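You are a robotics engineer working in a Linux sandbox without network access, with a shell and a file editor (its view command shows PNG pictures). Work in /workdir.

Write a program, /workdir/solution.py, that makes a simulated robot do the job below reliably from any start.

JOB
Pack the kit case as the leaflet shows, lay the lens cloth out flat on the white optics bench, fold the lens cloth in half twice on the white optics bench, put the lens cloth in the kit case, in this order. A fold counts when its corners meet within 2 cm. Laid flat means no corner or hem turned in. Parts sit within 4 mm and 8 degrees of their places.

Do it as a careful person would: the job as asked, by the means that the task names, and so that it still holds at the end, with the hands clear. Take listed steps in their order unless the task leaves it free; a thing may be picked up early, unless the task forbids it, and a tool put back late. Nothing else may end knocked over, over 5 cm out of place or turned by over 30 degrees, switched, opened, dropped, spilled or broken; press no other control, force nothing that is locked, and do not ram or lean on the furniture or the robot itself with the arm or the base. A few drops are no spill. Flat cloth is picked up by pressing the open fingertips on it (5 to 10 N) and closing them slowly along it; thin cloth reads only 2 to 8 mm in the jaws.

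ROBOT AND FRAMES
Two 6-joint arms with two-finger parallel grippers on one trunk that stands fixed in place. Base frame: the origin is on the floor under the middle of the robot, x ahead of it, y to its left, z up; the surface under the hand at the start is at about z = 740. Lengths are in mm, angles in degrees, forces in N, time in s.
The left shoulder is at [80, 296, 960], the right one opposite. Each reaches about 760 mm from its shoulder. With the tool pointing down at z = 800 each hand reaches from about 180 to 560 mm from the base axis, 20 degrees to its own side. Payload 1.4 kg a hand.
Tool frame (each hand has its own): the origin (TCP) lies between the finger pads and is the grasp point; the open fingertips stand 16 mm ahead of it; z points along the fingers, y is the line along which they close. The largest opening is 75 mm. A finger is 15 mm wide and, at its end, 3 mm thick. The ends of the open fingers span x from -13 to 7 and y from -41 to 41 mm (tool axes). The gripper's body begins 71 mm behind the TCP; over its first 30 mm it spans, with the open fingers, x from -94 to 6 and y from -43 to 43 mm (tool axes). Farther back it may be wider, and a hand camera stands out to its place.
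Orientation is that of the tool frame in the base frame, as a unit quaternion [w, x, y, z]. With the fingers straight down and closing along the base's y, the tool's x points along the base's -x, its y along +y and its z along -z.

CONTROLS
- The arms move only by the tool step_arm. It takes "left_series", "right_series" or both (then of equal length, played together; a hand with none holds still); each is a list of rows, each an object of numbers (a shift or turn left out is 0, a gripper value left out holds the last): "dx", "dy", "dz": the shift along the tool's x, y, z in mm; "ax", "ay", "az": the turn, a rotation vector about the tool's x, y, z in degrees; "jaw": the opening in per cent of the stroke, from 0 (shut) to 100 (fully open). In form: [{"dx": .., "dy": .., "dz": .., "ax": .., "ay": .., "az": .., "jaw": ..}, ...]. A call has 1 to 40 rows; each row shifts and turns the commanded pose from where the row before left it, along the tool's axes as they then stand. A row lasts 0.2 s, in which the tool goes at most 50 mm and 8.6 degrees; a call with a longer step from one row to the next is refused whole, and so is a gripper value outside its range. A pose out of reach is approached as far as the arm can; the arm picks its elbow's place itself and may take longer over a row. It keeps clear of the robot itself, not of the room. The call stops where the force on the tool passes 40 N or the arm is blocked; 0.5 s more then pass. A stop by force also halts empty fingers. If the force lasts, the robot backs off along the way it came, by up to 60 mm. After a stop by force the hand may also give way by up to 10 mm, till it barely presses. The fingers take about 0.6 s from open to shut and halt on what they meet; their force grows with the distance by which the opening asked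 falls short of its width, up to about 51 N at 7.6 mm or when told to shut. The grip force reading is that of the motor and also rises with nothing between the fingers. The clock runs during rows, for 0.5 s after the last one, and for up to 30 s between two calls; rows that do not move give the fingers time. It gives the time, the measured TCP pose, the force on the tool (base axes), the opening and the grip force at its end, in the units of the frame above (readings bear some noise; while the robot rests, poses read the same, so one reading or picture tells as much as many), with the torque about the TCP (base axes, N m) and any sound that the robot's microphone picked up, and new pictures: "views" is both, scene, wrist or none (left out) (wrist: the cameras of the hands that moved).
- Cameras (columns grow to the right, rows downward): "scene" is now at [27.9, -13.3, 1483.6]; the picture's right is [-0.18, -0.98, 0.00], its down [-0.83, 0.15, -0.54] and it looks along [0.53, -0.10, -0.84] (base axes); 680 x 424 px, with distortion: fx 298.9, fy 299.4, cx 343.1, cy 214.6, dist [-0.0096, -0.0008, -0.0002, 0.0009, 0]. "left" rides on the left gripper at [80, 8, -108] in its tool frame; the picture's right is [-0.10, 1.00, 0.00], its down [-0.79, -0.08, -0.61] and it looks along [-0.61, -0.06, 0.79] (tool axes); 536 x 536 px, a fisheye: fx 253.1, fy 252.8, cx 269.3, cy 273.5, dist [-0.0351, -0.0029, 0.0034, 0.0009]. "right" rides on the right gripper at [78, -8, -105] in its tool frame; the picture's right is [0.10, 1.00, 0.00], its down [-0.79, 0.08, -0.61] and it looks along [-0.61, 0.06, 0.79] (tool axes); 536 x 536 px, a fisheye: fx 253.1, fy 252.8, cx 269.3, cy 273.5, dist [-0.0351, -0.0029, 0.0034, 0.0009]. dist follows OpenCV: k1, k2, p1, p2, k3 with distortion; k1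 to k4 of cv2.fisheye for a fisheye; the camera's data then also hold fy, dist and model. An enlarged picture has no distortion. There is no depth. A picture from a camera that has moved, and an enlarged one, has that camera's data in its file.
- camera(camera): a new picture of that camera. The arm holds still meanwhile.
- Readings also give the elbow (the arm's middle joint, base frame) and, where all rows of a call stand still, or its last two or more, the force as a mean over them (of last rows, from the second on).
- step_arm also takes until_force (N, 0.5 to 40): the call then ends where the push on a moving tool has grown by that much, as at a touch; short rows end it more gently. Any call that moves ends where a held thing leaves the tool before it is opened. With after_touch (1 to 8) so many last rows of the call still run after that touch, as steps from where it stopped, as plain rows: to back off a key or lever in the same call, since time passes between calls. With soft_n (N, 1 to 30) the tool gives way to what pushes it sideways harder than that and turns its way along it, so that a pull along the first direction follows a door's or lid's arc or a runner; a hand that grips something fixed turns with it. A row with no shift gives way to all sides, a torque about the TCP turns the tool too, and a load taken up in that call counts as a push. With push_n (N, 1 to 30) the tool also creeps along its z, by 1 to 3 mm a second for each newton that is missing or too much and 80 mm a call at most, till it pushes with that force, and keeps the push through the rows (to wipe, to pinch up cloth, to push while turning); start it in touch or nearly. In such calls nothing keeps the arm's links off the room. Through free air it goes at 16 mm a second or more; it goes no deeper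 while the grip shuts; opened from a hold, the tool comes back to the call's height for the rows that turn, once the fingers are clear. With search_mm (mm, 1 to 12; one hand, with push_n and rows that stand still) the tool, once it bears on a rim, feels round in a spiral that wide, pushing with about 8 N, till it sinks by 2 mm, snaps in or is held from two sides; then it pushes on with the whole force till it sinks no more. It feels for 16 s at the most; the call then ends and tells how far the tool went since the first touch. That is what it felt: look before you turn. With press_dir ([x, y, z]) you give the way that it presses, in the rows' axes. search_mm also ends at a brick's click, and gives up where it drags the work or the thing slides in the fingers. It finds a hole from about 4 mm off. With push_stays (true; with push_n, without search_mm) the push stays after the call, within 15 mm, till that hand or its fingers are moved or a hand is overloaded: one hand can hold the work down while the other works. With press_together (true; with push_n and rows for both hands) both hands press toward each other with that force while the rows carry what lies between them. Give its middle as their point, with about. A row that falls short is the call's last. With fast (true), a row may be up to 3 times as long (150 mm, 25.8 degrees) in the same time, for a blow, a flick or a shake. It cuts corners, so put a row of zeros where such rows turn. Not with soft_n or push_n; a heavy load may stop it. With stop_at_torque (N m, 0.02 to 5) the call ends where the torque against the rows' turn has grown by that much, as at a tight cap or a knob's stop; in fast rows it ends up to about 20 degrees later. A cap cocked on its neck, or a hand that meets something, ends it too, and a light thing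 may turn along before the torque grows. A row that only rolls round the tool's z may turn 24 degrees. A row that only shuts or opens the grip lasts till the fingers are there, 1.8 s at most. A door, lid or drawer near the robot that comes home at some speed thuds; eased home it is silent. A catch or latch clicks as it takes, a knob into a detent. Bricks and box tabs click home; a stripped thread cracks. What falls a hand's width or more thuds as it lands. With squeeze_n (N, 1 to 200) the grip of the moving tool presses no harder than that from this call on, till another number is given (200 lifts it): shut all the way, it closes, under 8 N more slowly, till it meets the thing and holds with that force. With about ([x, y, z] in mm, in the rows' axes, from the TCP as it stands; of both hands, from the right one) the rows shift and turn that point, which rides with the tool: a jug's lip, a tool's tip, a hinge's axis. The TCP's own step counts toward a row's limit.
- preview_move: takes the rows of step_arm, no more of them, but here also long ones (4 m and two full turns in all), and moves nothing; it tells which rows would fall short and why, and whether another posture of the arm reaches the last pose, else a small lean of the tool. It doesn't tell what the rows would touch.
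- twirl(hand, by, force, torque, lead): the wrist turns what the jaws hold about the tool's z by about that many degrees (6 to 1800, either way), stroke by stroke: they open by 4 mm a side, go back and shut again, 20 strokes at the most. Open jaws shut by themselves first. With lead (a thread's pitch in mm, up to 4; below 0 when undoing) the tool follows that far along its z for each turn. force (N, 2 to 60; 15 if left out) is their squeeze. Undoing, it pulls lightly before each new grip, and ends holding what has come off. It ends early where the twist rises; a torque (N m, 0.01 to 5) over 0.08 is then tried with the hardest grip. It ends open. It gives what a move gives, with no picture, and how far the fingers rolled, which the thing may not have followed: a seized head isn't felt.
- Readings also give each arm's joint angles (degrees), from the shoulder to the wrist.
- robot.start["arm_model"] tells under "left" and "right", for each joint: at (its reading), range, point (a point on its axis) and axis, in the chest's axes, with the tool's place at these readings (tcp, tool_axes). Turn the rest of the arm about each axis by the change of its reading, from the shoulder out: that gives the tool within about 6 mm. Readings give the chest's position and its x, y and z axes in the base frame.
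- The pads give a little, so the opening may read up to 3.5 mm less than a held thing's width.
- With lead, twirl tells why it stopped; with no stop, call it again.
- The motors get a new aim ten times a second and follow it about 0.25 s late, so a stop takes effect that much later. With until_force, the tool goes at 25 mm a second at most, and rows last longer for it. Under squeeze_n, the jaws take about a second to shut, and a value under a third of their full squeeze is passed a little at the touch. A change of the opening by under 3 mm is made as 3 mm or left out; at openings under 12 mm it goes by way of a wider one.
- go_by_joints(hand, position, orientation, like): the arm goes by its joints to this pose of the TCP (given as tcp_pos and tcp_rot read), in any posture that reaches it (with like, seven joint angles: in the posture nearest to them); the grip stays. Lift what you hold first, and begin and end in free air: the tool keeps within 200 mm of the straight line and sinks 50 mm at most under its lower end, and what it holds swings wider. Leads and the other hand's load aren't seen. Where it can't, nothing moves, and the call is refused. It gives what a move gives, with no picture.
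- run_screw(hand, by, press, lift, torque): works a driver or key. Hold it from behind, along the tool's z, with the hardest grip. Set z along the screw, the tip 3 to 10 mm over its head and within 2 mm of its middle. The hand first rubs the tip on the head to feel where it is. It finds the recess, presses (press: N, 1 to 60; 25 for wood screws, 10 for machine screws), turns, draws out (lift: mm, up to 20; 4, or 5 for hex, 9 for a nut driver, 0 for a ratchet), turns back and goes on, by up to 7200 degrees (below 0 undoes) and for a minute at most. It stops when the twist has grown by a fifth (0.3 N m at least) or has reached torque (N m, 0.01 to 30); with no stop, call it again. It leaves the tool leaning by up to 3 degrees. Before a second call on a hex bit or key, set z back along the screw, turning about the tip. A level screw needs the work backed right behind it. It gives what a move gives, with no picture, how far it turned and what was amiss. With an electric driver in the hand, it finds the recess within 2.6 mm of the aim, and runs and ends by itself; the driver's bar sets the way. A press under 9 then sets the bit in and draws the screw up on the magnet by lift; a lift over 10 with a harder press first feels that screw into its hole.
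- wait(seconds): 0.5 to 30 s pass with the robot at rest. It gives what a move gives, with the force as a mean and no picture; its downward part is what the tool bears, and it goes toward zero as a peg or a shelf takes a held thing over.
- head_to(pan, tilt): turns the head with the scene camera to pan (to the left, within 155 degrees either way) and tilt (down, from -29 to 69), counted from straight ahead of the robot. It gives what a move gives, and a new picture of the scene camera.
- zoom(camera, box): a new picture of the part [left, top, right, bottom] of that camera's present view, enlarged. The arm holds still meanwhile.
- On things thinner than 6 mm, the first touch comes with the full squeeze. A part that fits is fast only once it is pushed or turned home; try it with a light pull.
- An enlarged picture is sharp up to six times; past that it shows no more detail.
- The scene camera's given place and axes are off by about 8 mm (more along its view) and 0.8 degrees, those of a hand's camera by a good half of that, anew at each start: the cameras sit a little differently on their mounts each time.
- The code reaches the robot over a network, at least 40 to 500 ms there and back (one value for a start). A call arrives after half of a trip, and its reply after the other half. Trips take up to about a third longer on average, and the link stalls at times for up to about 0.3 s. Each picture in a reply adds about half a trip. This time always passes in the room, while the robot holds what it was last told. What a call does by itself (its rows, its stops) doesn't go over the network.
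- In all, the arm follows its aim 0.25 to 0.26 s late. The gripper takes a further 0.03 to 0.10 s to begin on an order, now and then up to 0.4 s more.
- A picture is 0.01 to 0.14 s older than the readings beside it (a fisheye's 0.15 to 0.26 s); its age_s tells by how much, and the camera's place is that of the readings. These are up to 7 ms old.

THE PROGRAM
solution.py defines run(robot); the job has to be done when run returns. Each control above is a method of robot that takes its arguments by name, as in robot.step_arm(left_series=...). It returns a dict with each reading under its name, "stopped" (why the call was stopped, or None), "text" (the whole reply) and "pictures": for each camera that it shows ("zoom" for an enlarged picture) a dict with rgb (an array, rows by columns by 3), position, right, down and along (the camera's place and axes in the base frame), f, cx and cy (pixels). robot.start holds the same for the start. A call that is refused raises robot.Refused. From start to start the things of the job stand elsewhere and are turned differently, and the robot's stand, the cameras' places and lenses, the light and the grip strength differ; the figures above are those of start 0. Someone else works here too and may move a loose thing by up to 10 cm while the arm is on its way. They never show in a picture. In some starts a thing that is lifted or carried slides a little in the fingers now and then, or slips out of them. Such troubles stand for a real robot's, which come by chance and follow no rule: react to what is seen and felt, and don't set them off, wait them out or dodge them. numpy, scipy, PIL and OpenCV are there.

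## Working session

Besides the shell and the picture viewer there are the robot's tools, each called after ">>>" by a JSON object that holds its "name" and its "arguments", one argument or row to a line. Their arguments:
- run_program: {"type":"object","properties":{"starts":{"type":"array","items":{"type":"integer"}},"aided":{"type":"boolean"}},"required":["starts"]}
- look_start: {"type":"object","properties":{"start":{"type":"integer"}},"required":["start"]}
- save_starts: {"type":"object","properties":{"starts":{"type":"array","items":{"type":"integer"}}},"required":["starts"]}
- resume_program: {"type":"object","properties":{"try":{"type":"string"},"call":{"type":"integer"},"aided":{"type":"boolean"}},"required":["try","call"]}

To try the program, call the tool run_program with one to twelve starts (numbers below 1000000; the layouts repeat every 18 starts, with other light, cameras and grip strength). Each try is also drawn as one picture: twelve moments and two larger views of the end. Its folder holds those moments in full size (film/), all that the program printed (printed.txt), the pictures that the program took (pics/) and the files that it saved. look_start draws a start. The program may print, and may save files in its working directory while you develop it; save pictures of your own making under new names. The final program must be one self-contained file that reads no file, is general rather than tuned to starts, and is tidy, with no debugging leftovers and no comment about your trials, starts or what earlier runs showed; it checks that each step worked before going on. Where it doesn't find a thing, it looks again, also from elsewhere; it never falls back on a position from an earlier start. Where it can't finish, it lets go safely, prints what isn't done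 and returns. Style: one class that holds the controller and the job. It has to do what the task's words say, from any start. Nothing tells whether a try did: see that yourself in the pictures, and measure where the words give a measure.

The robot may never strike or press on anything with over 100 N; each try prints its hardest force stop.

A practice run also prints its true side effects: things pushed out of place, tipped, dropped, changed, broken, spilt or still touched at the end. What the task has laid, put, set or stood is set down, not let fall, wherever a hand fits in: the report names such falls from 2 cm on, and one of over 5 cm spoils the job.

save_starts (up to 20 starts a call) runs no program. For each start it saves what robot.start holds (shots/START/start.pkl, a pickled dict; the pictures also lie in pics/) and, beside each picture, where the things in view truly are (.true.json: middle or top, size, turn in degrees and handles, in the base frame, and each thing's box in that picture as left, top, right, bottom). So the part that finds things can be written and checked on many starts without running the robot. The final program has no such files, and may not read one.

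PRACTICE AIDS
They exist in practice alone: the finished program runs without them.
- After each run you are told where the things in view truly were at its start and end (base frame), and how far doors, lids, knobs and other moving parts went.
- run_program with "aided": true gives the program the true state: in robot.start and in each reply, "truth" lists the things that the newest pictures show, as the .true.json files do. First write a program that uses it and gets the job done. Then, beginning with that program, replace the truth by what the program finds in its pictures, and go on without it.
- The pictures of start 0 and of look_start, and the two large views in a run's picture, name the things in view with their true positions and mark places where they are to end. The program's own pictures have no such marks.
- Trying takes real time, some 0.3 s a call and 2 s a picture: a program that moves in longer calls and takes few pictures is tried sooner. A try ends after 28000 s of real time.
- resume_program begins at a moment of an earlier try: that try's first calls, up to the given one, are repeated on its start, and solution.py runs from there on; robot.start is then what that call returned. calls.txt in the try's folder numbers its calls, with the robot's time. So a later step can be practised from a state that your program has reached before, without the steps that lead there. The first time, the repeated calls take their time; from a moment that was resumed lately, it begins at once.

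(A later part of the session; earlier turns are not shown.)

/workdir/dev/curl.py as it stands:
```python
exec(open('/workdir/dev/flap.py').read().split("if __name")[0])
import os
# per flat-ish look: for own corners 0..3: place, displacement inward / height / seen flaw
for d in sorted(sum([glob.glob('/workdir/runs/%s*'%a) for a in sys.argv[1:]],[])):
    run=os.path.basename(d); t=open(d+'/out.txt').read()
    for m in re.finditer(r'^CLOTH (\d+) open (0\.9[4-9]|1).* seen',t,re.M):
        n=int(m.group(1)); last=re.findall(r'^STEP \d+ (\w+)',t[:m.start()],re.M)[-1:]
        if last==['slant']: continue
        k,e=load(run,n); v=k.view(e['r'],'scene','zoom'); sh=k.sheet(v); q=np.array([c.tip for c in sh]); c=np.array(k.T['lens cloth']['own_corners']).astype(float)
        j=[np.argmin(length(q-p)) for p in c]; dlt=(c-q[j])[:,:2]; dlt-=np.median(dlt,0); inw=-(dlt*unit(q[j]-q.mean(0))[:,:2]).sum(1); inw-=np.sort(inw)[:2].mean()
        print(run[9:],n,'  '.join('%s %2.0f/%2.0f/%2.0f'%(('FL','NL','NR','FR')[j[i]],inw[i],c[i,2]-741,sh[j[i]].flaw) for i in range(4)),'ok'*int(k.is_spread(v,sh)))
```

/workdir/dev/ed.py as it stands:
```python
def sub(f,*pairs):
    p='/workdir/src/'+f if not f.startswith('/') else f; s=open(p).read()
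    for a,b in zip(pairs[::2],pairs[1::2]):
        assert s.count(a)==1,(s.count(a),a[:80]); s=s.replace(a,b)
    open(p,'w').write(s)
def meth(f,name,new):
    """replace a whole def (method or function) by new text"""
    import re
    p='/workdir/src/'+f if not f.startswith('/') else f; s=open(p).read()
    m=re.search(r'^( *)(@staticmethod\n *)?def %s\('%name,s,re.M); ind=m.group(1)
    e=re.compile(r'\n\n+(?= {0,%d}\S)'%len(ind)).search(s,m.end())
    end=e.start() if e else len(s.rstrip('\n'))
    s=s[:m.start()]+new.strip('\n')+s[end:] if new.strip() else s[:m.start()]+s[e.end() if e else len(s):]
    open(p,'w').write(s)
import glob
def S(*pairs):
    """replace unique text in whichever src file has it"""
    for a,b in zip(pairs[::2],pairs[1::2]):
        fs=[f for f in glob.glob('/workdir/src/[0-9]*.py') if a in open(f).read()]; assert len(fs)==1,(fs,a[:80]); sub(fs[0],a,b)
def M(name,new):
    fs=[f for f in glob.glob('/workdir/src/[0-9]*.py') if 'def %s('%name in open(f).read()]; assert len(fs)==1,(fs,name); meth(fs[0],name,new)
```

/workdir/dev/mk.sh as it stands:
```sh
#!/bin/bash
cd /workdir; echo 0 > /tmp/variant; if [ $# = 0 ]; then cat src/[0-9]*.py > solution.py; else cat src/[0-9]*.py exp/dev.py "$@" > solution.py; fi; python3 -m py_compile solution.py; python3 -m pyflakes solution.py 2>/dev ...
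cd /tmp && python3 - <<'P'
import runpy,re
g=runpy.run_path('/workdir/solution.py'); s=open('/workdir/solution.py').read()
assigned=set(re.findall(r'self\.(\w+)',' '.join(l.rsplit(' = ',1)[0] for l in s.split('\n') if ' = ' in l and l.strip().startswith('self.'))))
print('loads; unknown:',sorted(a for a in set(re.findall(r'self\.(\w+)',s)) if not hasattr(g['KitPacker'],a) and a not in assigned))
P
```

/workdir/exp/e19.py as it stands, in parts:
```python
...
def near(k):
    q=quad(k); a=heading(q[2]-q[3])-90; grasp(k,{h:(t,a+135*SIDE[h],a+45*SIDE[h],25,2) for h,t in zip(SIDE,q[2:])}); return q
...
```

```bash
cd /workdir; cat src/50_see_cloth.py src/60_cloth.py
```

```text
    # ------------------------------------------------------------------ seeing the cloth

    def hem(self, view):
        """The cloth's outline as points 2 mm apart, anticlockwise, and which of them border on something bright."""
        mask = cv2.morphologyEx(coloured(view, "cloth").astype(np.uint8), cv2.MORPH_CLOSE, disc(2))
        rims = [rim[:, 0] for rim in cv2.findContours(mask, cv2.RETR_EXTERNAL, cv2.CHAIN_APPROX_NONE)[0]]
        rims = [rim for rim in rims if len(rim) > 60 and length(self.on_level(view, rim.mean(0)) - [450, 0, BENCH]) < 750]
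        if not rims:
            raise Setback("the cloth is not in sight")
        pixels = ndimage.gaussian_filter1d(max(rims, key=cv2.contourArea).astype(float), 0.8, 0, mode="wrap")
        points = self.on_level(view, pixels, BENCH + 2)
        run = np.cumsum(length(points - np.roll(points, 1, 0)))
        points = np.transpose([np.interp(np.arange(0, run[-1], 2.0), run, axis, period=run[-1]) for axis in points.T])
        outward = np.cross(unit(np.roll(points, -2, 0) - np.roll(points, 2, 0)), UP)
        beside = self.project(view, points + 4 * outward)
        return points, in_picture(view, beside) & ~sample(coloured(view, "lens"), beside, 0)

    def corners(self, view):
        """The pointed places of the cloth's outline: tip, heading outward, and how unlike a true corner each is."""
        points, free = self.hem(view)
        ahead, behind = ([np.roll(points, side * step, 0) for step in (3, 8, 13, 30)] for side in (-1, 1))
        first, second = unit(ahead[2] - ahead[0]), unit(behind[2] - behind[0])
        angle = np.degrees(np.arctan2(np.cross(first, second)[:, 2], (first * second).sum(1))) % 360
        jut = np.cross(points - behind[0], unit(ahead[0] - behind[0]))[:, 2]
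        jut += np.cross(points - behind[1], unit(ahead[1] - behind[1]))[:, 2]
        found = []
        for i in np.flatnonzero((jut == ndimage.maximum_filter1d(jut, 11, mode="wrap")) & (jut > 7) & free):
            bent = sum(abs(np.cross(way[i], spot[i] - side[0][i])[2])
                       for way, side in ((first, ahead), (second, behind)) for spot in (points, side[1]))
            apex = crossing(ahead[2][i], ahead[3][i] - ahead[2][i], behind[2][i], behind[3][i] - behind[2][i])
            tip, reach = (apex, 3) if length(apex - points[i]) < 12 else (points[i], 2)
            out = heading(unit(tip - ahead[reach][i]) + unit(tip - behind[reach][i]))
            found.append(Corner(tip, out, abs(angle[i] - 88) / 15 + bent / 3))
        return found

    def sight(self, view, corners, radius):
        """These corners as a new picture shows them; those that it does not show stay as they are."""
        seen = self.corners(view)
        def mismatch(old, new):
            return length(new.tip - old.tip) / radius + abs(wrap(new.out - old.out)) / 45 + new.flaw / 6
        return [min(seen + [old], key=lambda new: 1.7 if new is old else mismatch(old, new)) for old in corners]

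    def look_at_cloth(self, hands=tuple(SIDE)):
        """An enlarged picture of the whole cloth, taken with these hands out of the way."""
        self.park(hands)
        for aside in (80, 400, -300):
            self.face([450, aside, BENCH])
            try:
                points = self.hem(self.scene)[0]
            except Setback:
                continue
            return self.close_up((points[:, None] + box((-30, 30), (-30, 30), (0,))).reshape(-1, 3))
        raise Setback("the cloth is not in sight")

    def sheet(self, view):
        """The four-sided figure that fits the cloth's outline. A corner's flaw is how far the cloth falls short of it."""
        points = self.hem(view)[0]
        outs = wrap(cv2.minAreaRect(points[:, :2].astype(np.float32))[2], 90) + np.array([45, 135, -135, -45])
        ends = [np.argmax(points @ toward(out)) for out in outs]
        sides = [np.array_split(stretch(points, first, last), 8) for first, last in zip(ends, np.roll(ends, -1))]
        tips = [crossing(*line_through(np.concatenate(sides[i - 1][4:7])), *line_through(np.concatenate(sides[i][1:4])))
                for i in range(4)]
        return Sheet(*(Corner(tip, out, length(points - tip).min()) for tip, out in zip(tips, outs)))

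    @staticmethod
    def axis(sheet):
        """The heading from a sheet's near side to its far side, to judge by all four sides."""
        far_left, near_left, near_right, far_right = (corner.tip for corner in sheet)
        ahead, left = far_left + far_right - near_left - near_right, far_left + near_left - far_right - near_right
        return heading(ahead + np.cross(left, UP))

    @staticmethod
    def shear(sheet):
        """How far to the left of the far side a sheet's near side lies."""
        far_left, near_left, near_right, far_right = (corner.tip for corner in sheet)
        return (near_left + near_right - far_left - far_right) @ unit(far_left + near_left - far_right - near_right) / 2

    def measure(self, view, sheet):
        """The lengths of a sheet's left, near, right and far side, and how far the hem strays from them."""
        points = self.hem(view)[0]
        tips = np.array([corner.tip for corner in sheet])
        sides = np.roll(tips, -1, 0) - tips
        inside = np.cross(unit(sides), points[:, None] - tips)[..., 2].min(1)
        return length(sides), np.abs(inside[length(points[:, None] - tips).min(1) > 40]).max(initial=0)

    def is_spread(self, view, sheet):
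        """Whether the outline is that of the whole cloth, with no hem turned in."""
        sides, stray = self.measure(view, sheet)
        return np.abs(sides - CLOTH - 3).max() < 11 and stray < 9

    def is_folded(self, view, sheet, allowance):
        """Whether the outline is that of a quarter of the cloth, with its four loose corners together."""
        if self.spine is None:
            return False
        (sides, stray), points = self.measure(view, sheet), self.hem(view)[0]
        self.spine += wrap(self.axis(sheet) + 45 - self.spine, 90)
        self.loose_end = self.spine + 180
        first, last = (points[np.argmin(points @ toward(self.spine + aside))] for aside in (-25, 25))
        size = np.sqrt(area(points))
        return max(length(first - last) - 18, 2 * abs(size - 149) - 10, np.abs(sides - 152).max() - 14, stray - 10) < allowance

    def near_hems(self, view):
        """Pairs of a left and a right corner with a straight edge between them that faces the robot, the best first."""
        points, options = self.hem(view)[0], []
        for left, right in itertools.permutations(self.corners(view), 2):
            edge = right.tip - left.tip
            between = stretch(points, *(np.argmin(length(points - corner.tip)) for corner in (left, right)))
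            bent, skew = np.abs(np.cross(unit(edge), between - left.tip)[:, 2]).max(), abs(wrap(heading(edge) + 90))
            if 190 < length(edge) < CLOTH + 30 and skew < 50 and bent < 30:
                options.append((left.flaw + right.flaw + abs(length(edge) - CLOTH) / 8 + bent / 4 + skew / 15, left, right))
        return [option[1:] for option in sorted(options, key=lambda option: option[0])]

    # ------------------------------------------------------------------ handling cloth

    def tip(self, hand):
        return apply(self.pose(hand), TIP)

    def yaw(self, hand):
        return wrap(heading(self.pose(hand)[:3, 1]) - 90)

    def holds_cloth(self, hand):
        return 0.25 < self.opening(hand) < 15 and self.reply[hand + "_grip_force"] > 2

    def upright(self, hand, point, yaw, roll=0, span=0, least_tilt=0):
        """A pose with the fingertips side by side at a point, tilted no more than is needed, or None."""
        body, other = self.hand_points(hand, span), OTHER[hand]
        neighbour = apply(self.pose(other), np.r_[self.hand_points(other, 0)[::5], [-WRIST_TO_TCP]])
        for tilt in np.arange(least_tilt, 38, 3):
            axes = tool_axes(yaw, tilt, roll)
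            pose = frame(point - axes @ TIP + 6 * abs(axes[2, 0]) * UP, axes)
            if self.first_in_reach(hand, [pose], 5) is not None:
                points = apply(pose, body)
                room = min(self.clearance(points), outside_box(points, *BOARD).min())
                wrists = length(apply(pose, -WRIST_TO_TCP) - neighbour[-1])
                if room > 4 and wrists > 175 and length(points[::5, None] - neighbour).min() > 45 - 1.2 * least_tilt:
                    return pose
        return None

    def pinch_pose(self, hand, grasp):
        """The pose in which a hand begins to shut: the inner finger rests on the cloth, the outer on the bench."""
        spot, out, yaw, span, least_tilt, roll = grasp
        middle = self.ground(spot) + UP + span / 2 * toward(out)
        return self.upright(hand, middle, yaw, roll * np.sign(wrap(yaw - out)), span, least_tilt)

    def choose_pinch(self, hand, spot, out, swings, yaws=(90, -90), span=48, least_tilt=0, roll=3.5):
        """The most upright pinch at a spot, turned by one of the swings from the heading out, or None."""
        options = []
        for swing, yaw in itertools.product(swings, yaws):
            room = (spot[0] - self.front_edge - 6) / max(-toward(out + swing)[0], 0.01)
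            grasp = Pinch(spot, out + swing, out + swing + yaw, np.clip(room, 28, span), least_tilt, roll)
            pose = self.pinch_pose(hand, grasp)
            if pose is not None:
                twist = abs(np.degrees(joints(hand, pose)[5]))
                options.append((max(np.degrees(np.arccos(-pose[2, 2])), 12) + 0.3 * abs(swing) + 0.03 * twist, grasp))
        return min(options, key=lambda option: option[0])[1] if options else None

    def hover(self, grasps, **options):
        """Brings open hands over the places of their pinches, and gives the poses in which these begin."""
        poses = {hand: grasp and self.pinch_pose(hand, grasp) for hand, grasp in grasps.items()}
        if any(pose is None for pose in poses.values()):
            raise Setback("a hand cannot get at the cloth")
        far = max(length((pose[:3, 3] - self.place(hand))[:2]) for hand, pose in poses.items()) > 40
        ways = {hand: [shifted(pose, lift * UP) for lift in (100, 55)[not far:]] for hand, pose in poses.items()}
        self.travel(ways, jaw=min(grasp.span for grasp in grasps.values()), **options)
        return poses

    def gather(self, grasps, poses, span):
        """Presses the open fingertips down and closes them slowly, going on where a call is cut short."""
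        force = 7.5
        for _ in range(4):
            openings = np.r_[np.arange(min(span, *map(self.opening, poses)), 2, -3.9), np.zeros(6)]
            loads = force * np.minimum(np.arange(len(openings))[::-1] / 3, 1)
            ways = {hand: [shifted(poses[hand], -0.4 * (grasp.roll > 0) * (span - opening) * toward(grasp.out)) for opening in openings]
                    for hand, grasp in grasps.items()}
            if self.press({hand: way[0] for hand, way in ways.items()}, TIP, [force])["stopped"]:
                raise Setback("a hand was stopped on its way down to the cloth")
            steps = {hand: [self.loaded(hand, pose, TIP, load) for pose, load in zip(way, loads)]
                     for hand, way in ways.items()}
            if not self.play(steps, openings, squeeze_n=200)["stopped"]:
                return

    def pinch(self, grasps, farther):
        """Hands pinch up the cloth; one that got nothing reaches farther in."""
        for _ in range(3):
            span = min(grasp.span if grasp else 0 for grasp in grasps.values())
            poses = self.hover({hand: grasp and grasp._replace(span=span) for hand, grasp in grasps.items()})
            self.travel({hand: [shifted(pose, 24 * UP)] for hand, pose in poses.items()})
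            self.move({hand: [pose] for hand, pose in poses.items()}, pace=10, relative=True)
            self.gather(grasps, poses, span)
            grasps = {hand: grasp._replace(spot=grasp.spot - farther * toward(grasp.out))
                      for hand, grasp in grasps.items() if not self.holds_cloth(hand)}
            if not grasps:
                return
            self.rise(grasps, BENCH + 50, pace=8, jaw=20)
        raise Setback("the fingers did not get hold of the cloth")

    def pinch_by_sight(self, corners, plan):
        """Each hand looks at its corners from close by; plan(hand, corners) gives the pinch."""
        self.hover({hand: plan(hand, own) for hand, own in corners.items()}, views="wrist")
        seen = {hand: self.sight(self.view(self.reply, hand), own, 18) for hand, own in corners.items()}
        if all(new is old for hand in corners for new, old in zip(seen[hand], corners[hand])):
            raise Setback("the cloth is not where it was")
        self.pinch({hand: plan(hand, own) for hand, own in seen.items()}, 8)

    @staticmethod
    def tilt_apart(apart):
        """The least tilt that keeps two hands clear of each other, if they face each other this far apart."""
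        return np.clip((272 - apart) / 4.8, 0, 36)

    def tilted(self, hand, point, yaw, least_tilt=6):
        """A pose with the fingertips at a point, tilted or leant as the reach needs."""
        way = point - SHOULDER * [1, SIDE[hand], 1]
        aside = np.clip(yaw - heading(way), -102, 102)
        tilts = np.arange(least_tilt, np.clip(90 - abs(aside), least_tilt + 1, 38) if length(way) > 450 else 38, 3)
        poses = [frame(point, tool_axes(heading(way) + aside, tilt)) @ frame(-TIP) for tilt in tilts]
        pose = self.first_in_reach(hand, poses, 5)
        return self.leaning(hand, poses[-1 if length(way) > 450 else 0], 5) if pose is None else pose

    def lead(self, ways, pace=30, least_tilt=6, **options):
        """Leads fingertips that hold cloth through lists of points, each with a yaw."""
        paths = {hand: [self.tilted(hand, point, yaw, least_tilt) for point, yaw in way] for hand, way in ways.items()}
        self.travel(paths, pace=pace, **options)
        if not all(map(self.holds_cloth, ways)):
            raise Setback("the cloth slipped out of the fingers")

    def lift(self, hands, by):
        self.travel({hand: [shifted(self.pose(hand), by * UP)] for hand in hands}, pace=18)

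    def land(self, poses, jaw):
        """Brings fingertips down on the cloth from above."""
        self.travel({hand: [shifted(pose, lift * UP) for lift in (100, 25)] for hand, pose in poses.items()}, jaw=jaw)
        self.move({hand: [pose] for hand, pose in poses.items()}, pace=8, relative=True)

    def open_and_rise(self, hands):
        self.grip(hands, 8, 16, 24, 36)
        self.lift(hands, 70)
```

```bash
cd /workdir; cat src/70_spread.py src/80_fold.py
```

```text
    # ------------------------------------------------------------------ spreading the cloth

    def case_side(self):
        return apply(self.pose("case"), SHAPES["case"][0])[:, 1].max()

    def work_place(self, room):
        """Where the middle of the spread cloth's near hem belongs, with room from the leaflet and the case."""
        y = max(self.case_side() + CLOTH / 2 + room, 20)
        foot = apply(self.leaflet, grid([0], np.arange(-210, 211, 10), 0)[0])
        back = foot[np.abs(foot[:, 1] - y) < CLOTH / 2 + 20, 0].min(initial=800)
        return np.array([min(max(self.front_edge + 32, 282), max(back - CLOTH - 12, self.front_edge + 12)), y, BENCH])

    def take_any(self, hands, corners, top_layer=False):
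        """One of these hands pinches the first of these corners that it can get at. Gives that hand, or None."""
        for corner, order in itertools.product(corners, range(len(hands))):
            hand = sorted(hands, key=lambda hand: -SIDE[hand] * (corner.tip[1] + 60))[order]
            if top_layer:
                grasp = self.choose_pinch(hand, corner.tip - 80 * toward(corner.out), corner.out, (45, -45), span=40, roll=0)
            else:
                grasp = self.choose_pinch(hand, corner.tip - 30 * toward(corner.out), corner.out, (0, 25, -25, 50, -50, 80, -80))
            if grasp:
                self.pinch({hand: grasp}, 14)
                return hand
        return None

    def trail(self, hand, yaw):
        """Lets the cloth hang from a hand, then draws it out on the bench toward that hand's side."""
        side, x, tip = SIDE[hand], max(self.front_edge + 125, 390), self.tip(hand)
        start = max(self.case_side() + 80, -200) if hand == "left" else 330
        way = [np.array([x, start + side * run, BENCH + z]) for run, z in ((70, 425), (0, 415), (120, 295), (290, 125), (420, 60))]
        self.lift([hand], 50)
        self.lead({hand: [(point, yaw) for point in [at_height((tip + way[0]) / 2, BENCH + 300)] + way[:2]]}, pace=36, rest=2)
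        self.lead({hand: [(point, yaw) for point in way[2:]]})
        self.loose_end = -90 * side

    def put_down(self, hand):
        self.lead({hand: [(at_height(self.tip(hand) + [0, 15 * SIDE[hand], 0], BENCH + 35), self.yaw(hand))]})
        self.open_and_rise([hand])

    def take_one_tip(self, view, top_layer):
        """A hand pinches the tip that is most likely a loose corner. Gives that hand."""
        points = self.hem(view)[0]
        middle, doubt = points.mean(0), np.clip(8 * (self.rounds - 3), 0, 40)
        def promise(corner):
            jut = corner.tip - middle
            return 0.6 * length(jut) + 0.8 * jut @ toward(self.loose_end) - 5 * corner.flaw + self.random.normal(0, doubt)
        blunt = [Corner(point, heading(point - middle), 0) for point in points[::20]]
        holder = self.take_any(SIDE, sorted(self.corners(view), key=promise)[::-1] + sorted(blunt, key=promise)[::-1], top_layer)
        if holder is None:
            raise Setback("no hand can get at the cloth")
        return holder

    def take_two_tips(self, view):
        """One hand trails the cloth by a tip, so that it lies like a kite; the other takes a side tip of the kite.

        If the cloth is doubled, and now and then if it does not open, the first hand takes the top layer alone.
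        """
        top_layer, self.rounds, self.spine = self.rounds % 3 == 0, self.rounds + 1, None
        holder = self.take_one_tip(view, top_layer)
        for yaw, farthest in ((0, 320), (-60, 345), (30, 420)):
            self.trail(holder, yaw * SIDE[holder])
            view, held = self.look_at_cloth([OTHER[holder]]), self.tip(holder)
            if length(self.hem(view)[0] - held).max() < 250:
                self.rounds += 0 if top_layer else -self.rounds % 3
                break
            tips = [corner for corner in self.corners(view) if 150 + 10 * corner.flaw < length(corner.tip - held) < farthest]
            tips.sort(key=lambda corner: corner.flaw + abs(length(corner.tip - held) - 250) / 20)
            if self.take_any([OTHER[holder]], tips):
                return True
        self.put_down(holder)
        return False

    def take_near_hem(self, view):
        """Both hands pinch the best near hem that they can get at, as long as laying the cloth out by it opens it."""
        openness = area(self.hem(view)[0]) / CLOTH ** 2
        if len(self.openness) > 5 or openness < min(max(self.openness, default=0.43) + 0.04, 0.85):
            return False
        self.openness.append(openness)
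        for left, right in self.near_hems(view):
            across, width = heading(left.tip - right.tip), length(left.tip - right.tip)
            inset = np.clip((width - 190) / 2, 13, 33)  # A pinch on the very corner leaves it curled.
            def plan(hand, corners):
                spot = corners[0].tip - inset * SIDE[hand] * toward(across) + 23 * toward(across - 90)
                return self.choose_pinch(hand, spot, across + 90, (0, 12, -12, 24, -24, 36, -36, 50, -50),
                                         (90 * SIDE[hand],), least_tilt=self.tilt_apart(width - 2 * inset))
            if plan("left", [left]) and plan("right", [right]):
                self.pinch_by_sight({"left": [left], "right": [right]}, plan)
                return True
        return False

    def lay(self, place):
        """Hangs the cloth taut between the hands and lays it out, away from the robot.

        Drawn up over the bench's edge, its lower hem cannot tuck under. It keeps sharp bends,
        so it is let go while it still slants down from the fingers.
        """
        (near, y, _), edge = place, self.front_edge
        inward = {hand: toward(self.yaw(hand)) @ (self.tip(OTHER[hand]) - self.tip(hand)) > 0 for hand in SIDE}
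        def apart():
            return length(self.tip("left") - self.tip("right"))
        def both(pace, *way, rest=0):
            self.lead({hand: [(np.array([x, y + side * width / 2, BENCH + z]), -side * yaw * inward[hand]) for x, z, yaw in way]
                       for hand, side in SIDE.items()}, pace, max(self.tilt_apart(width), 6), rest=rest)
        width = max(apart() - 8, 215)
        self.lift(SIDE, 50)
        both(30, (near + 70, 170, 70), (near + 50, 315, 80))
        while apart() > width - 10 and width < 400:
            width += 22
            both(12, (near + 50, 315, 80), rest=1)
        width = apart() + 5
        both(22, (max(edge - 35, 190), 305, 80), (max(edge - 35, 190), 215, 80))
        both(18, (edge + 150, 150, 80), (near + 255, 42, 70))
        self.open_and_rise(SIDE)
        self.lays, self.loose_end = self.lays + 1, 180

    def uncurl(self, sheet):
        """Shut fingertips press just inside of curled near corners; the inner one stays while the outer one strokes them flat."""
        curled = {hand: corner for hand, corner in zip(SIDE, sheet[1:3]) if corner.flaw > CURL}
        span, ways = np.clip(2 * max(corner.flaw for corner in curled.values()) + 18, 44, 70), {}
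        openings = np.r_[np.arange(4, span, 5), span, span]
        for hand, corner in curled.items():
            spot = corner.tip - (span - 7) * toward(corner.out)
            grasp = self.choose_pinch(hand, spot, corner.out, (0, 12, -12), span=span, roll=-2.5)
            if grasp:
                pose = self.pinch_pose(hand, grasp)
                ways[hand] = [shifted(pose, (opening - grasp.span) / 2 * toward(grasp.out)) for opening in openings]
        if ways:
            self.land({hand: way[0] for hand, way in ways.items()}, 0)
            self.press({hand: way[0] for hand, way in ways.items()}, TIP, [5])
            self.play({hand: [self.loaded(hand, pose, TIP, 5) for pose in way] for hand, way in ways.items()}, openings)
            self.lift(ways, 70)

    def spread(self, view):
        if self.take_near_hem(view):
            return self.lay(self.work_place(45))
        self.openness = []
        if self.take_two_tips(view):
            self.lay(self.work_place(105))  # Held by any two tips, the cloth may come to lie askew.


    # ------------------------------------------------------------------ folding and stowing the cloth

    def slant(self, sheet):
        """Shut fingertips draw one diagonal out, so that the near hem lies a little to the right of the far one.

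        That makes up for the outer layer's longer way round the second fold.
        """
        ends, pull = (sheet.far_left, sheet.near_right), 17 + 0.3 * self.shear(sheet)
        if self.shear(sheet) < SLANT:
            ends, pull = (sheet.near_left, sheet.far_right), 10
        along, ways = unit(ends[0].tip - ends[1].tip), {}
        for (hand, side), end in zip(SIDE.items(), ends):
            options = ([self.upright(hand, end.tip - side * back * along, side * yaw) for back in (40 + pull, 40, 40)]
                       for yaw in (0, -30, 30, -60, 60, -90, 90))
            ways[hand] = next((way for way in options if all(pose is not None for pose in way)), None)
            if ways[hand] is None:
                return
        self.land({hand: way[0] for hand, way in ways.items()}, 0)
        self.follow({hand: [self.loaded(hand, pose, TIP, force) for pose, force in zip(way, (5, 5, 0))]
                     for hand, way in ways.items()}, 5)
        self.lift(SIDE, 70)

    def fold(self, sheet):
        """Both hands lift the cloth by its middle line, so that its halves hang side by side, and lay these down as one."""
        ahead, inset, span = self.axis(sheet), 14, 46
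        self.rounds, self.openness, self.spine = 0, [], None
        ends = {"left": sheet.far_left.tip + sheet.near_left.tip, "right": sheet.far_right.tip + sheet.near_right.tip}
        spots = {hand: ends[hand] / 2 - side * inset * toward(ahead + 90) for hand, side in SIDE.items()}
        self.pinch({hand: Pinch(spots[hand] + span / 2 * toward(ahead), ahead + 180, ahead - 90 * side, span, 0, 0)
                    for hand, side in SIDE.items()}, 0)
        x, y, edge = (self.tip("left") + self.tip("right"))[0] / 2, min(self.front_edge - 110, 140), self.front_edge
        width = length(self.tip("left") - self.tip("right")) + 14
        def both(pace, *way):
            self.lead({hand: [(np.array([x, y + side * width / 2, BENCH + z]), -90 * side) for x, z in way]
                       for hand, side in SIDE.items()}, pace, rest=1)
        self.lift(SIDE, 60)
        both(18, (x, 120), (x - 40, 175))
        low = 95 if edge > 238 else 128  # Close to the trunk, the grippers have to stay above its board.
        both(22, (edge - 30, 175), (edge - 30, low))
        both(16, (edge + 40, low - 10), (edge + 120, low / 2), (edge + 165, 12))
        self.turn_over()

    def turn_over(self):
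        """The left hand leads its end of the crease round to the other end, so that its half rolls over like a page.

        The page's loose corner trails behind the hand. How far it overhangs the hem below tells how far it has to go.
        """
        start, end = self.tip("left"), self.tip("right")
        pivot, half = at_height((start + end) / 2 + [10, -7, 0], BENCH), length(start - end) / 2
        def swing(*way):
            self.lead({"left": [(pivot + (half + out) * toward(angle) + z * UP, angle - 185) for angle, out, z in way]},
                      pace=14, rest=1)
        def outermost(width):
            points = self.hem(self.close_up(pivot + box((-230, 0), (-200, 60), (0,))))[0]
            points = points[points[:, 0] < points[:, 0].min() + 80]
            return points[points[:, 1] < points[:, 1].min() + width].min(0)
        self.open_and_rise(["right"])
        self.park(["right"])
        self.face(pivot)
        swing(*[(angle, 0, 45) for angle in (101, 117, 133)], *[(angle, 2, 25) for angle in (149, 165, 181, 197)])
        swing((213, 1, 40), (228, -2, 55))
        lower, angle = outermost(25), 246
        for look in range(4):
            swing((angle, -3, 67))
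            near, right, _ = lower - outermost(75)
            behind = np.clip(near - max(right, 0), 0, 30)
            if look > 1 and (behind < 4 or look == 3):
                break
            angle += (3 + 0.27 * behind) * (1 if look else 0.55)
        swing((angle + 2, 0, 45), (angle + 4.5, 4, 25))
        self.open_and_rise(["left"])
        self.spine = 45

    def slide(self, middle, goal, by):
        """The left hand presses its open fingers on the folded cloth, turns it, and moves its middle to the goal.

        It moves only while its fingers are abreast: any other drag tips the hand, so that one of them lifts off.
        """
        by, abreast = np.clip(by / 0.96, -156, 156), wrap(heading(goal - middle) + 25, 180) - 25
        halfway = np.clip(-25, abreast - abs(by) / 2, abreast + abs(by) / 2)
        way = [self.tilted("left", at_height(point, BENCH + 4), yaw)
               for point, yaws in ((middle, (halfway - by / 2, abreast)), (goal, (abreast, halfway + by / 2)))
               for yaw in np.linspace(*yaws, int(np.ptp(yaws) / 7) + 2)]
        self.land({"left": way[0]}, 72)
        self.press({"left": way[0]}, TIP, [7])
        self.follow({"left": [self.loaded("left", pose, TIP, 7) for pose in way]}, 12, rest=1)
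        self.spine += 0.8 * by
        self.press({"left": self.pose("left")}, TIP, [4, 0])
        self.lift(["left"], 70)

    def stow(self, corner, tray):
        """Draws the folded cloth by its closed corner over the tray's wall; if it hung free, its layers would part."""
        def plan(hand, corners):
            return self.choose_pinch(hand, corners[0].tip - 28 * toward(corner.out), corner.out, (0, 12, -12), (90,))
        self.pinch_by_sight({"right": [corner]}, plan)
        start = apply(inverse(tray), self.tip("right"))
        ahead = heading(tray[:3, 0]) + wrap(self.yaw("right") - corner.out - 90)
        way = [((12, 240, 22), 0), ((12, 185, 40), 0), ((12, 150, 75), 0), ((12, 80, 85), -8), ((10, 40, 75), -20),
               ((-2, 0, 58), -35), ((-17, -38, 42), -47), ((-35, -70, 18), -50)]
        self.lift(["right"], 12)
        self.lead({"right": [(apply(tray, point), ahead + yaw) for point, yaw in way if point[1] < max(start[1] - 10, -30)]}, pace=18)
        self.open_and_rise(["right"])

    def bring_in(self, sheet):
        """Stows the folded cloth, or first slides it beside the tray, with its closed corner toward it."""
        self.look_for()
        tray, middle = self.pose("case") @ frame(TRAY), np.mean([corner.tip for corner in sheet], 0)
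        goal, by = np.array([tray[0, 3] + 12, max(self.case_side() + 170, 0), BENCH]), wrap(-90 - self.spine)
        if middle[1] > self.case_side() + 70 and (abs(by) > 15 or (np.abs(goal - middle)[:2] > (35, 55)).any()):
            self.slide(middle, goal, by)
        else:
            self.stow(min(sheet, key=lambda corner: corner.tip[1]), tray)

    def next_step(self, view):
        """The step that the cloth's state calls for, or None if it lies folded in the tray."""
        points, sheet = self.hem(view)[0], self.sheet(view)
        def just_did(step, times=1):
            return self.steps[-times:] == [step] * times
        if just_did("bring_in") and self.over_tray(points, 20) and abs(np.sqrt(area(points)) - 150) < 8:
            return None
        if self.is_folded(view, sheet, self.steps.count("fold") - 1 + 7 * just_did("bring_in")) and not just_did("bring_in", 7):
            return "bring_in"
        if not self.is_spread(view, sheet) or just_did("fold", 2):
            return "spread"
        if max(sheet.near_left.flaw, sheet.near_right.flaw) > CURL and just_did("spread"):
            return "uncurl"
        if max(corner.flaw for corner in sheet) > min(CURL + 1 + 0.6 * len(self.openness) + 0.3 * self.lays + 3 * just_did("slant"), 15):
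            return "spread"
        return "fold" if abs(self.shear(sheet) - SLANT) < 5 or just_did("slant", 2) else "slant"

    def put_cloth_away(self):
        """Looks at the cloth after every step, so that a step which failed is made good."""
        while len(self.steps) < 60:
            view = self.look_at_cloth()
            step = self.next_step(view)
            if step is None:
                return
            self.steps.append(step)
            getattr(self, step)(view if step == "spread" else self.sheet(view))
        raise Setback("the cloth does not stay in shape")

    def drop_off(self, hands):
        """Lays cloth that these hands hold down well inside of the bench, with one hand alone."""
        keeper = min(hands, key=lambda hand: -SIDE[hand])
        if self.tip(keeper)[0] < self.front_edge + 60 and len(hands) == 2:
            self.lead({hand: [(self.tip(hand) + [90, 0, 40], self.yaw(hand))] for hand in hands})
        self.grip([OTHER[keeper]], 20, 40)
        self.park([OTHER[keeper]])
        self.trail(keeper, 0)
        self.put_down(keeper)
```

```bash
cd /workdir; python3 - <<'E'
exec(open('/workdir/dev/ed.py').read())
S('''            if min(near.get(name, 0), far.get(name, 1), max(near.get("case", 0), far.get("case", 0))) > 0.6:
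''','''            held = near.get(name, 0) > (0.6 if far.get(name, 1) > 0.6 else 0.85)
            if held and max(near.get("case", 0), far.get("case", 0)) > 0.6:
''')
E
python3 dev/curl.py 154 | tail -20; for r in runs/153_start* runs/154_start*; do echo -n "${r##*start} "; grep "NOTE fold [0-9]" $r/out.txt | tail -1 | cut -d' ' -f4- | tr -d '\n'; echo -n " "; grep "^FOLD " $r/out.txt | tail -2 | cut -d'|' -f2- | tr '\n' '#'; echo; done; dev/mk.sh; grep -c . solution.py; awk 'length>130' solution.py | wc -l
```

```text
114 156 FR  1/ 0/ 2  FL  0/ 1/ 0  NL  4/10/ 6  NR -0/ 0/ 1 ok
115 168 NR -1/ 3/ 1  FR  4/ 0/ 6  FL  1/ 6/ 2  NL  1/ 0/ 1 ok
116 141 FR -0/ 0/ 4  FL 32/22/18  NL  0/ 4/ 4  NR  6/ 0/ 8 ok
116 149 FR -1/ 0/ 3  FL 31/21/18  NL  1/ 4/ 3  NR  1/ 0/ 2 ok
116 166 NR  1/ 6/ 4  NL  2/ 0/ 5  FL -1/ 0/ 2  FR  4/ 9/ 2 ok
117 174 NR  1/17/ 8  FR 43/26/32  FL -1/ 0/ 2  NL  5/ 9/10 ok
117 182 NR  1/10/ 4  FR 47/26/31  FL -1/ 0/ 2  NL  1/ 6/ 4 ok
117 198 FR  0/ 0/ 7  NR  9/ 7/ 9  NL -0/ 5/ 1  FL  7/14/ 7 ok
117 206 FR  0/ 0/ 6  NR  5/ 8/ 6  NL -0/ 5/ 1  FL  7/14/ 7 ok
118 192 NL  0/ 0/ 3  FL  2/ 5/ 6  FR  6/ 0/11  NR -0/ 0/ 1 ok
118 252 FL  1/12/ 1  NL  0/ 7/ 3  NR -0/ 0/ 1  FR 11/19/ 6 ok
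119 178 NR  1/ 1/ 1  NL  0/ 0/ 2  FL -0/ 0/ 9  FR  3/17/ 1 ok
121 148 FR  1/ 0/ 3  FL  8/17/ 3  NL  0/ 0/ 2  NR -0/ 0/ 1 ok
123 140 NR -0/ 0/ 0  FR 12/ 8/ 8  FL  1/ 0/ 6  NL  0/ 0/ 2 ok
124 183 NL  3/ 0/ 3  NR -1/ 3/ 2  FR  3/12/ 2  FL  1/15/ 0 ok
125 186 FL  2/ 2/ 3  FR  5/ 0/ 6  NR -2/ 2/ 1  NL 10/25/12 
125 219 FL  0/ 4/ 1  FR  1/ 2/ 3  NR -0/ 0/ 1  NL  3/ 5/ 3 ok
102 z [ 3.  1.  2. 14.]  x -7 1 -4 | y 10 6 -6 | z 19 17 18 | pair 10 max 23# x 6 12 1 | y 11 5 -3 | z 13 13 15 | pair 9 max 18#
103 z [1. 1. 6. 1.]  x 1 10 2 | y 9 4 -1 | z 9 8 7 | pair 10 max 14# x 12 18 4 | y 14 4 -1 | z 11 12 6 | pair 12 max 22#
104 z [4. 3. 1. 1.]  x -8 -3 -8 | y -2 3 -14 | z 10 4 0 | pair 9 max 18# x -8 -2 -5 | y -3 2 -10 | z 10 4 5 | pair 10 max 13#
105 z [ 4. 10.  1.  1.]  x 1 6 1 | y 4 -7 1 | z 11 2 2 | pair 15 max 15# x 3 7 1 | y 4 -6 1 | z 11 3 2 | pair 14 max 14#
106 z [13.  1.  1. 16.]  x -2 3 -2 | y 3 2 -4 | z 4 3 1 | pair 6 max 8# x 3 8 3 | y 1 -4 -1 | z 5 2 4 | pair 8 max 9#
107 z [ 3. 15.  1.  1.]  x 2 6 1 | y 2 5 1 | z 12 3 2 | pair 10 max 12# x 7 10 3 | y 2 0 1 | z 11 -1 0 | pair 13 max 13#
108 z [12. 14.  1.  1.]  x 0 8 1 | y 0 0 -5 | z 13 3 1 | pair 13 max 13# x 3 10 4 | y 6 -3 -2 | z 15 2 5 | pair 17 max 17#
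109 z [1. 1. 1. 8.]  x -8 -8 -21 | y 148 167 -38 | z 62 50 -3 | pair 23 max 212# x -117 -73 -8 | y 208 168 -42 | z 27 3 -3 | pair 64 max 275#
110 z [ 7. 14.  2.  1.]  x -10 -2 -1 | y 6 -6 -5 | z 8 3 2 | pair 15 max 15# x -12 -2 -1 | y 13 -6 -4 | z 8 3 2 | pair 22 max 22#
111 z [2. 7. 1. 1.]  x -17 -10 -17 | y 14 -3 4 | z 4 6 0 | pair 18 max 22# x -12 2 -8 | y 13 -1 5 | z 1 6 5 | pair 20 max 20#
112 z [2. 1. 1. 5.]  x -2 3 0 | y 15 -6 -3 | z 8 5 1 | pair 22 max 22# x 3 12 1 | y 10 -6 -2 | z 7 6 2 | pair 18 max 18#
113 z [ 8.  6. 12.  1.]  x 1 4 2 | y 3 -13 1 | z 16 2 7 | pair 22 max 22# x 21 12 9 | y -16 -22 -4 | z 13 0 8 | pair 17 max 30#
114 z [ 2. 11.  1.  1.]  x -1 6 0 | y 5 -8 -1 | z 6 -1 1 | pair 16 max 16# x 4 10 2 | y 0 -8 0 | z 6 0 1 | pair 12 max 13#
115 z [6. 1. 4. 1.]  x 0 6 0 | y 0 0 -7 | z 10 5 5 | pair 8 max 10# x -1 6 1 | y 3 -3 -4 | z 9 5 5 | pair 10 max 10#
116 z [ 1.  1.  7. 10.]  x -2 15 0 | y 7 3 -6 | z 8 13 8 | pair 19 max 20# x 1 19 4 | y 9 2 -2 | z -1 1 5 | pair 19 max 19#
117 z [15.  6.  8.  1.]  x -11 -7 2 | y 16 -3 -1 | z 11 8 6 | pair 20 max 22# x -7 -4 2 | y 15 0 1 | z 11 8 5 | pair 16 max 20#
118 z [14.  6.  1. 20.]  x 4 11 -2 | y -3 -10 -1 | z 21 6 1 | pair 18 max 22# x 8 12 -2 | y 6 -6 1 | z 25 9 3 | pair 21 max 27#
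119 z [ 1.  1.  1. 18.]  x 1 6 2 | y 0 1 -3 | z 3 3 1 | pair 5 max 7# x 5 8 3 | y -1 -1 0 | z 5 4 3 | pair 3 max 9#
120  
121 z [18.  1.  1.  1.]  x 1 7 1 | y 10 -4 -3 | z 16 2 1 | pair 21 max 21# x 3 8 1 | y 4 -6 -2 | z 17 1 1 | pair 20 max 20#
122  
123 z [1. 1. 1. 9.]  x 3 10 -1 | y 4 7 -6 | z 7 5 2 | pair 8 max 17# x 13 18 1 | y 11 3 -3 | z 8 4 3 | pair 11 max 19#
124 z [16.  1.  4. 14.]  x -1 2 -1 | y 6 -5 -2 | z 17 5 5 | pair 17 max 18# x -1 3 1 | y 8 -4 -1 | z 16 7 6 | pair 16 max 18#
125 z [5. 6. 1. 4.]  x -1 5 1 | y -4 -3 -5 | z 10 4 0 | pair 8 max 11# x 3 9 5 | y -1 -5 -3 | z 13 10 8 | pair 8 max 14#
loads; unknown: []
1575
4
```

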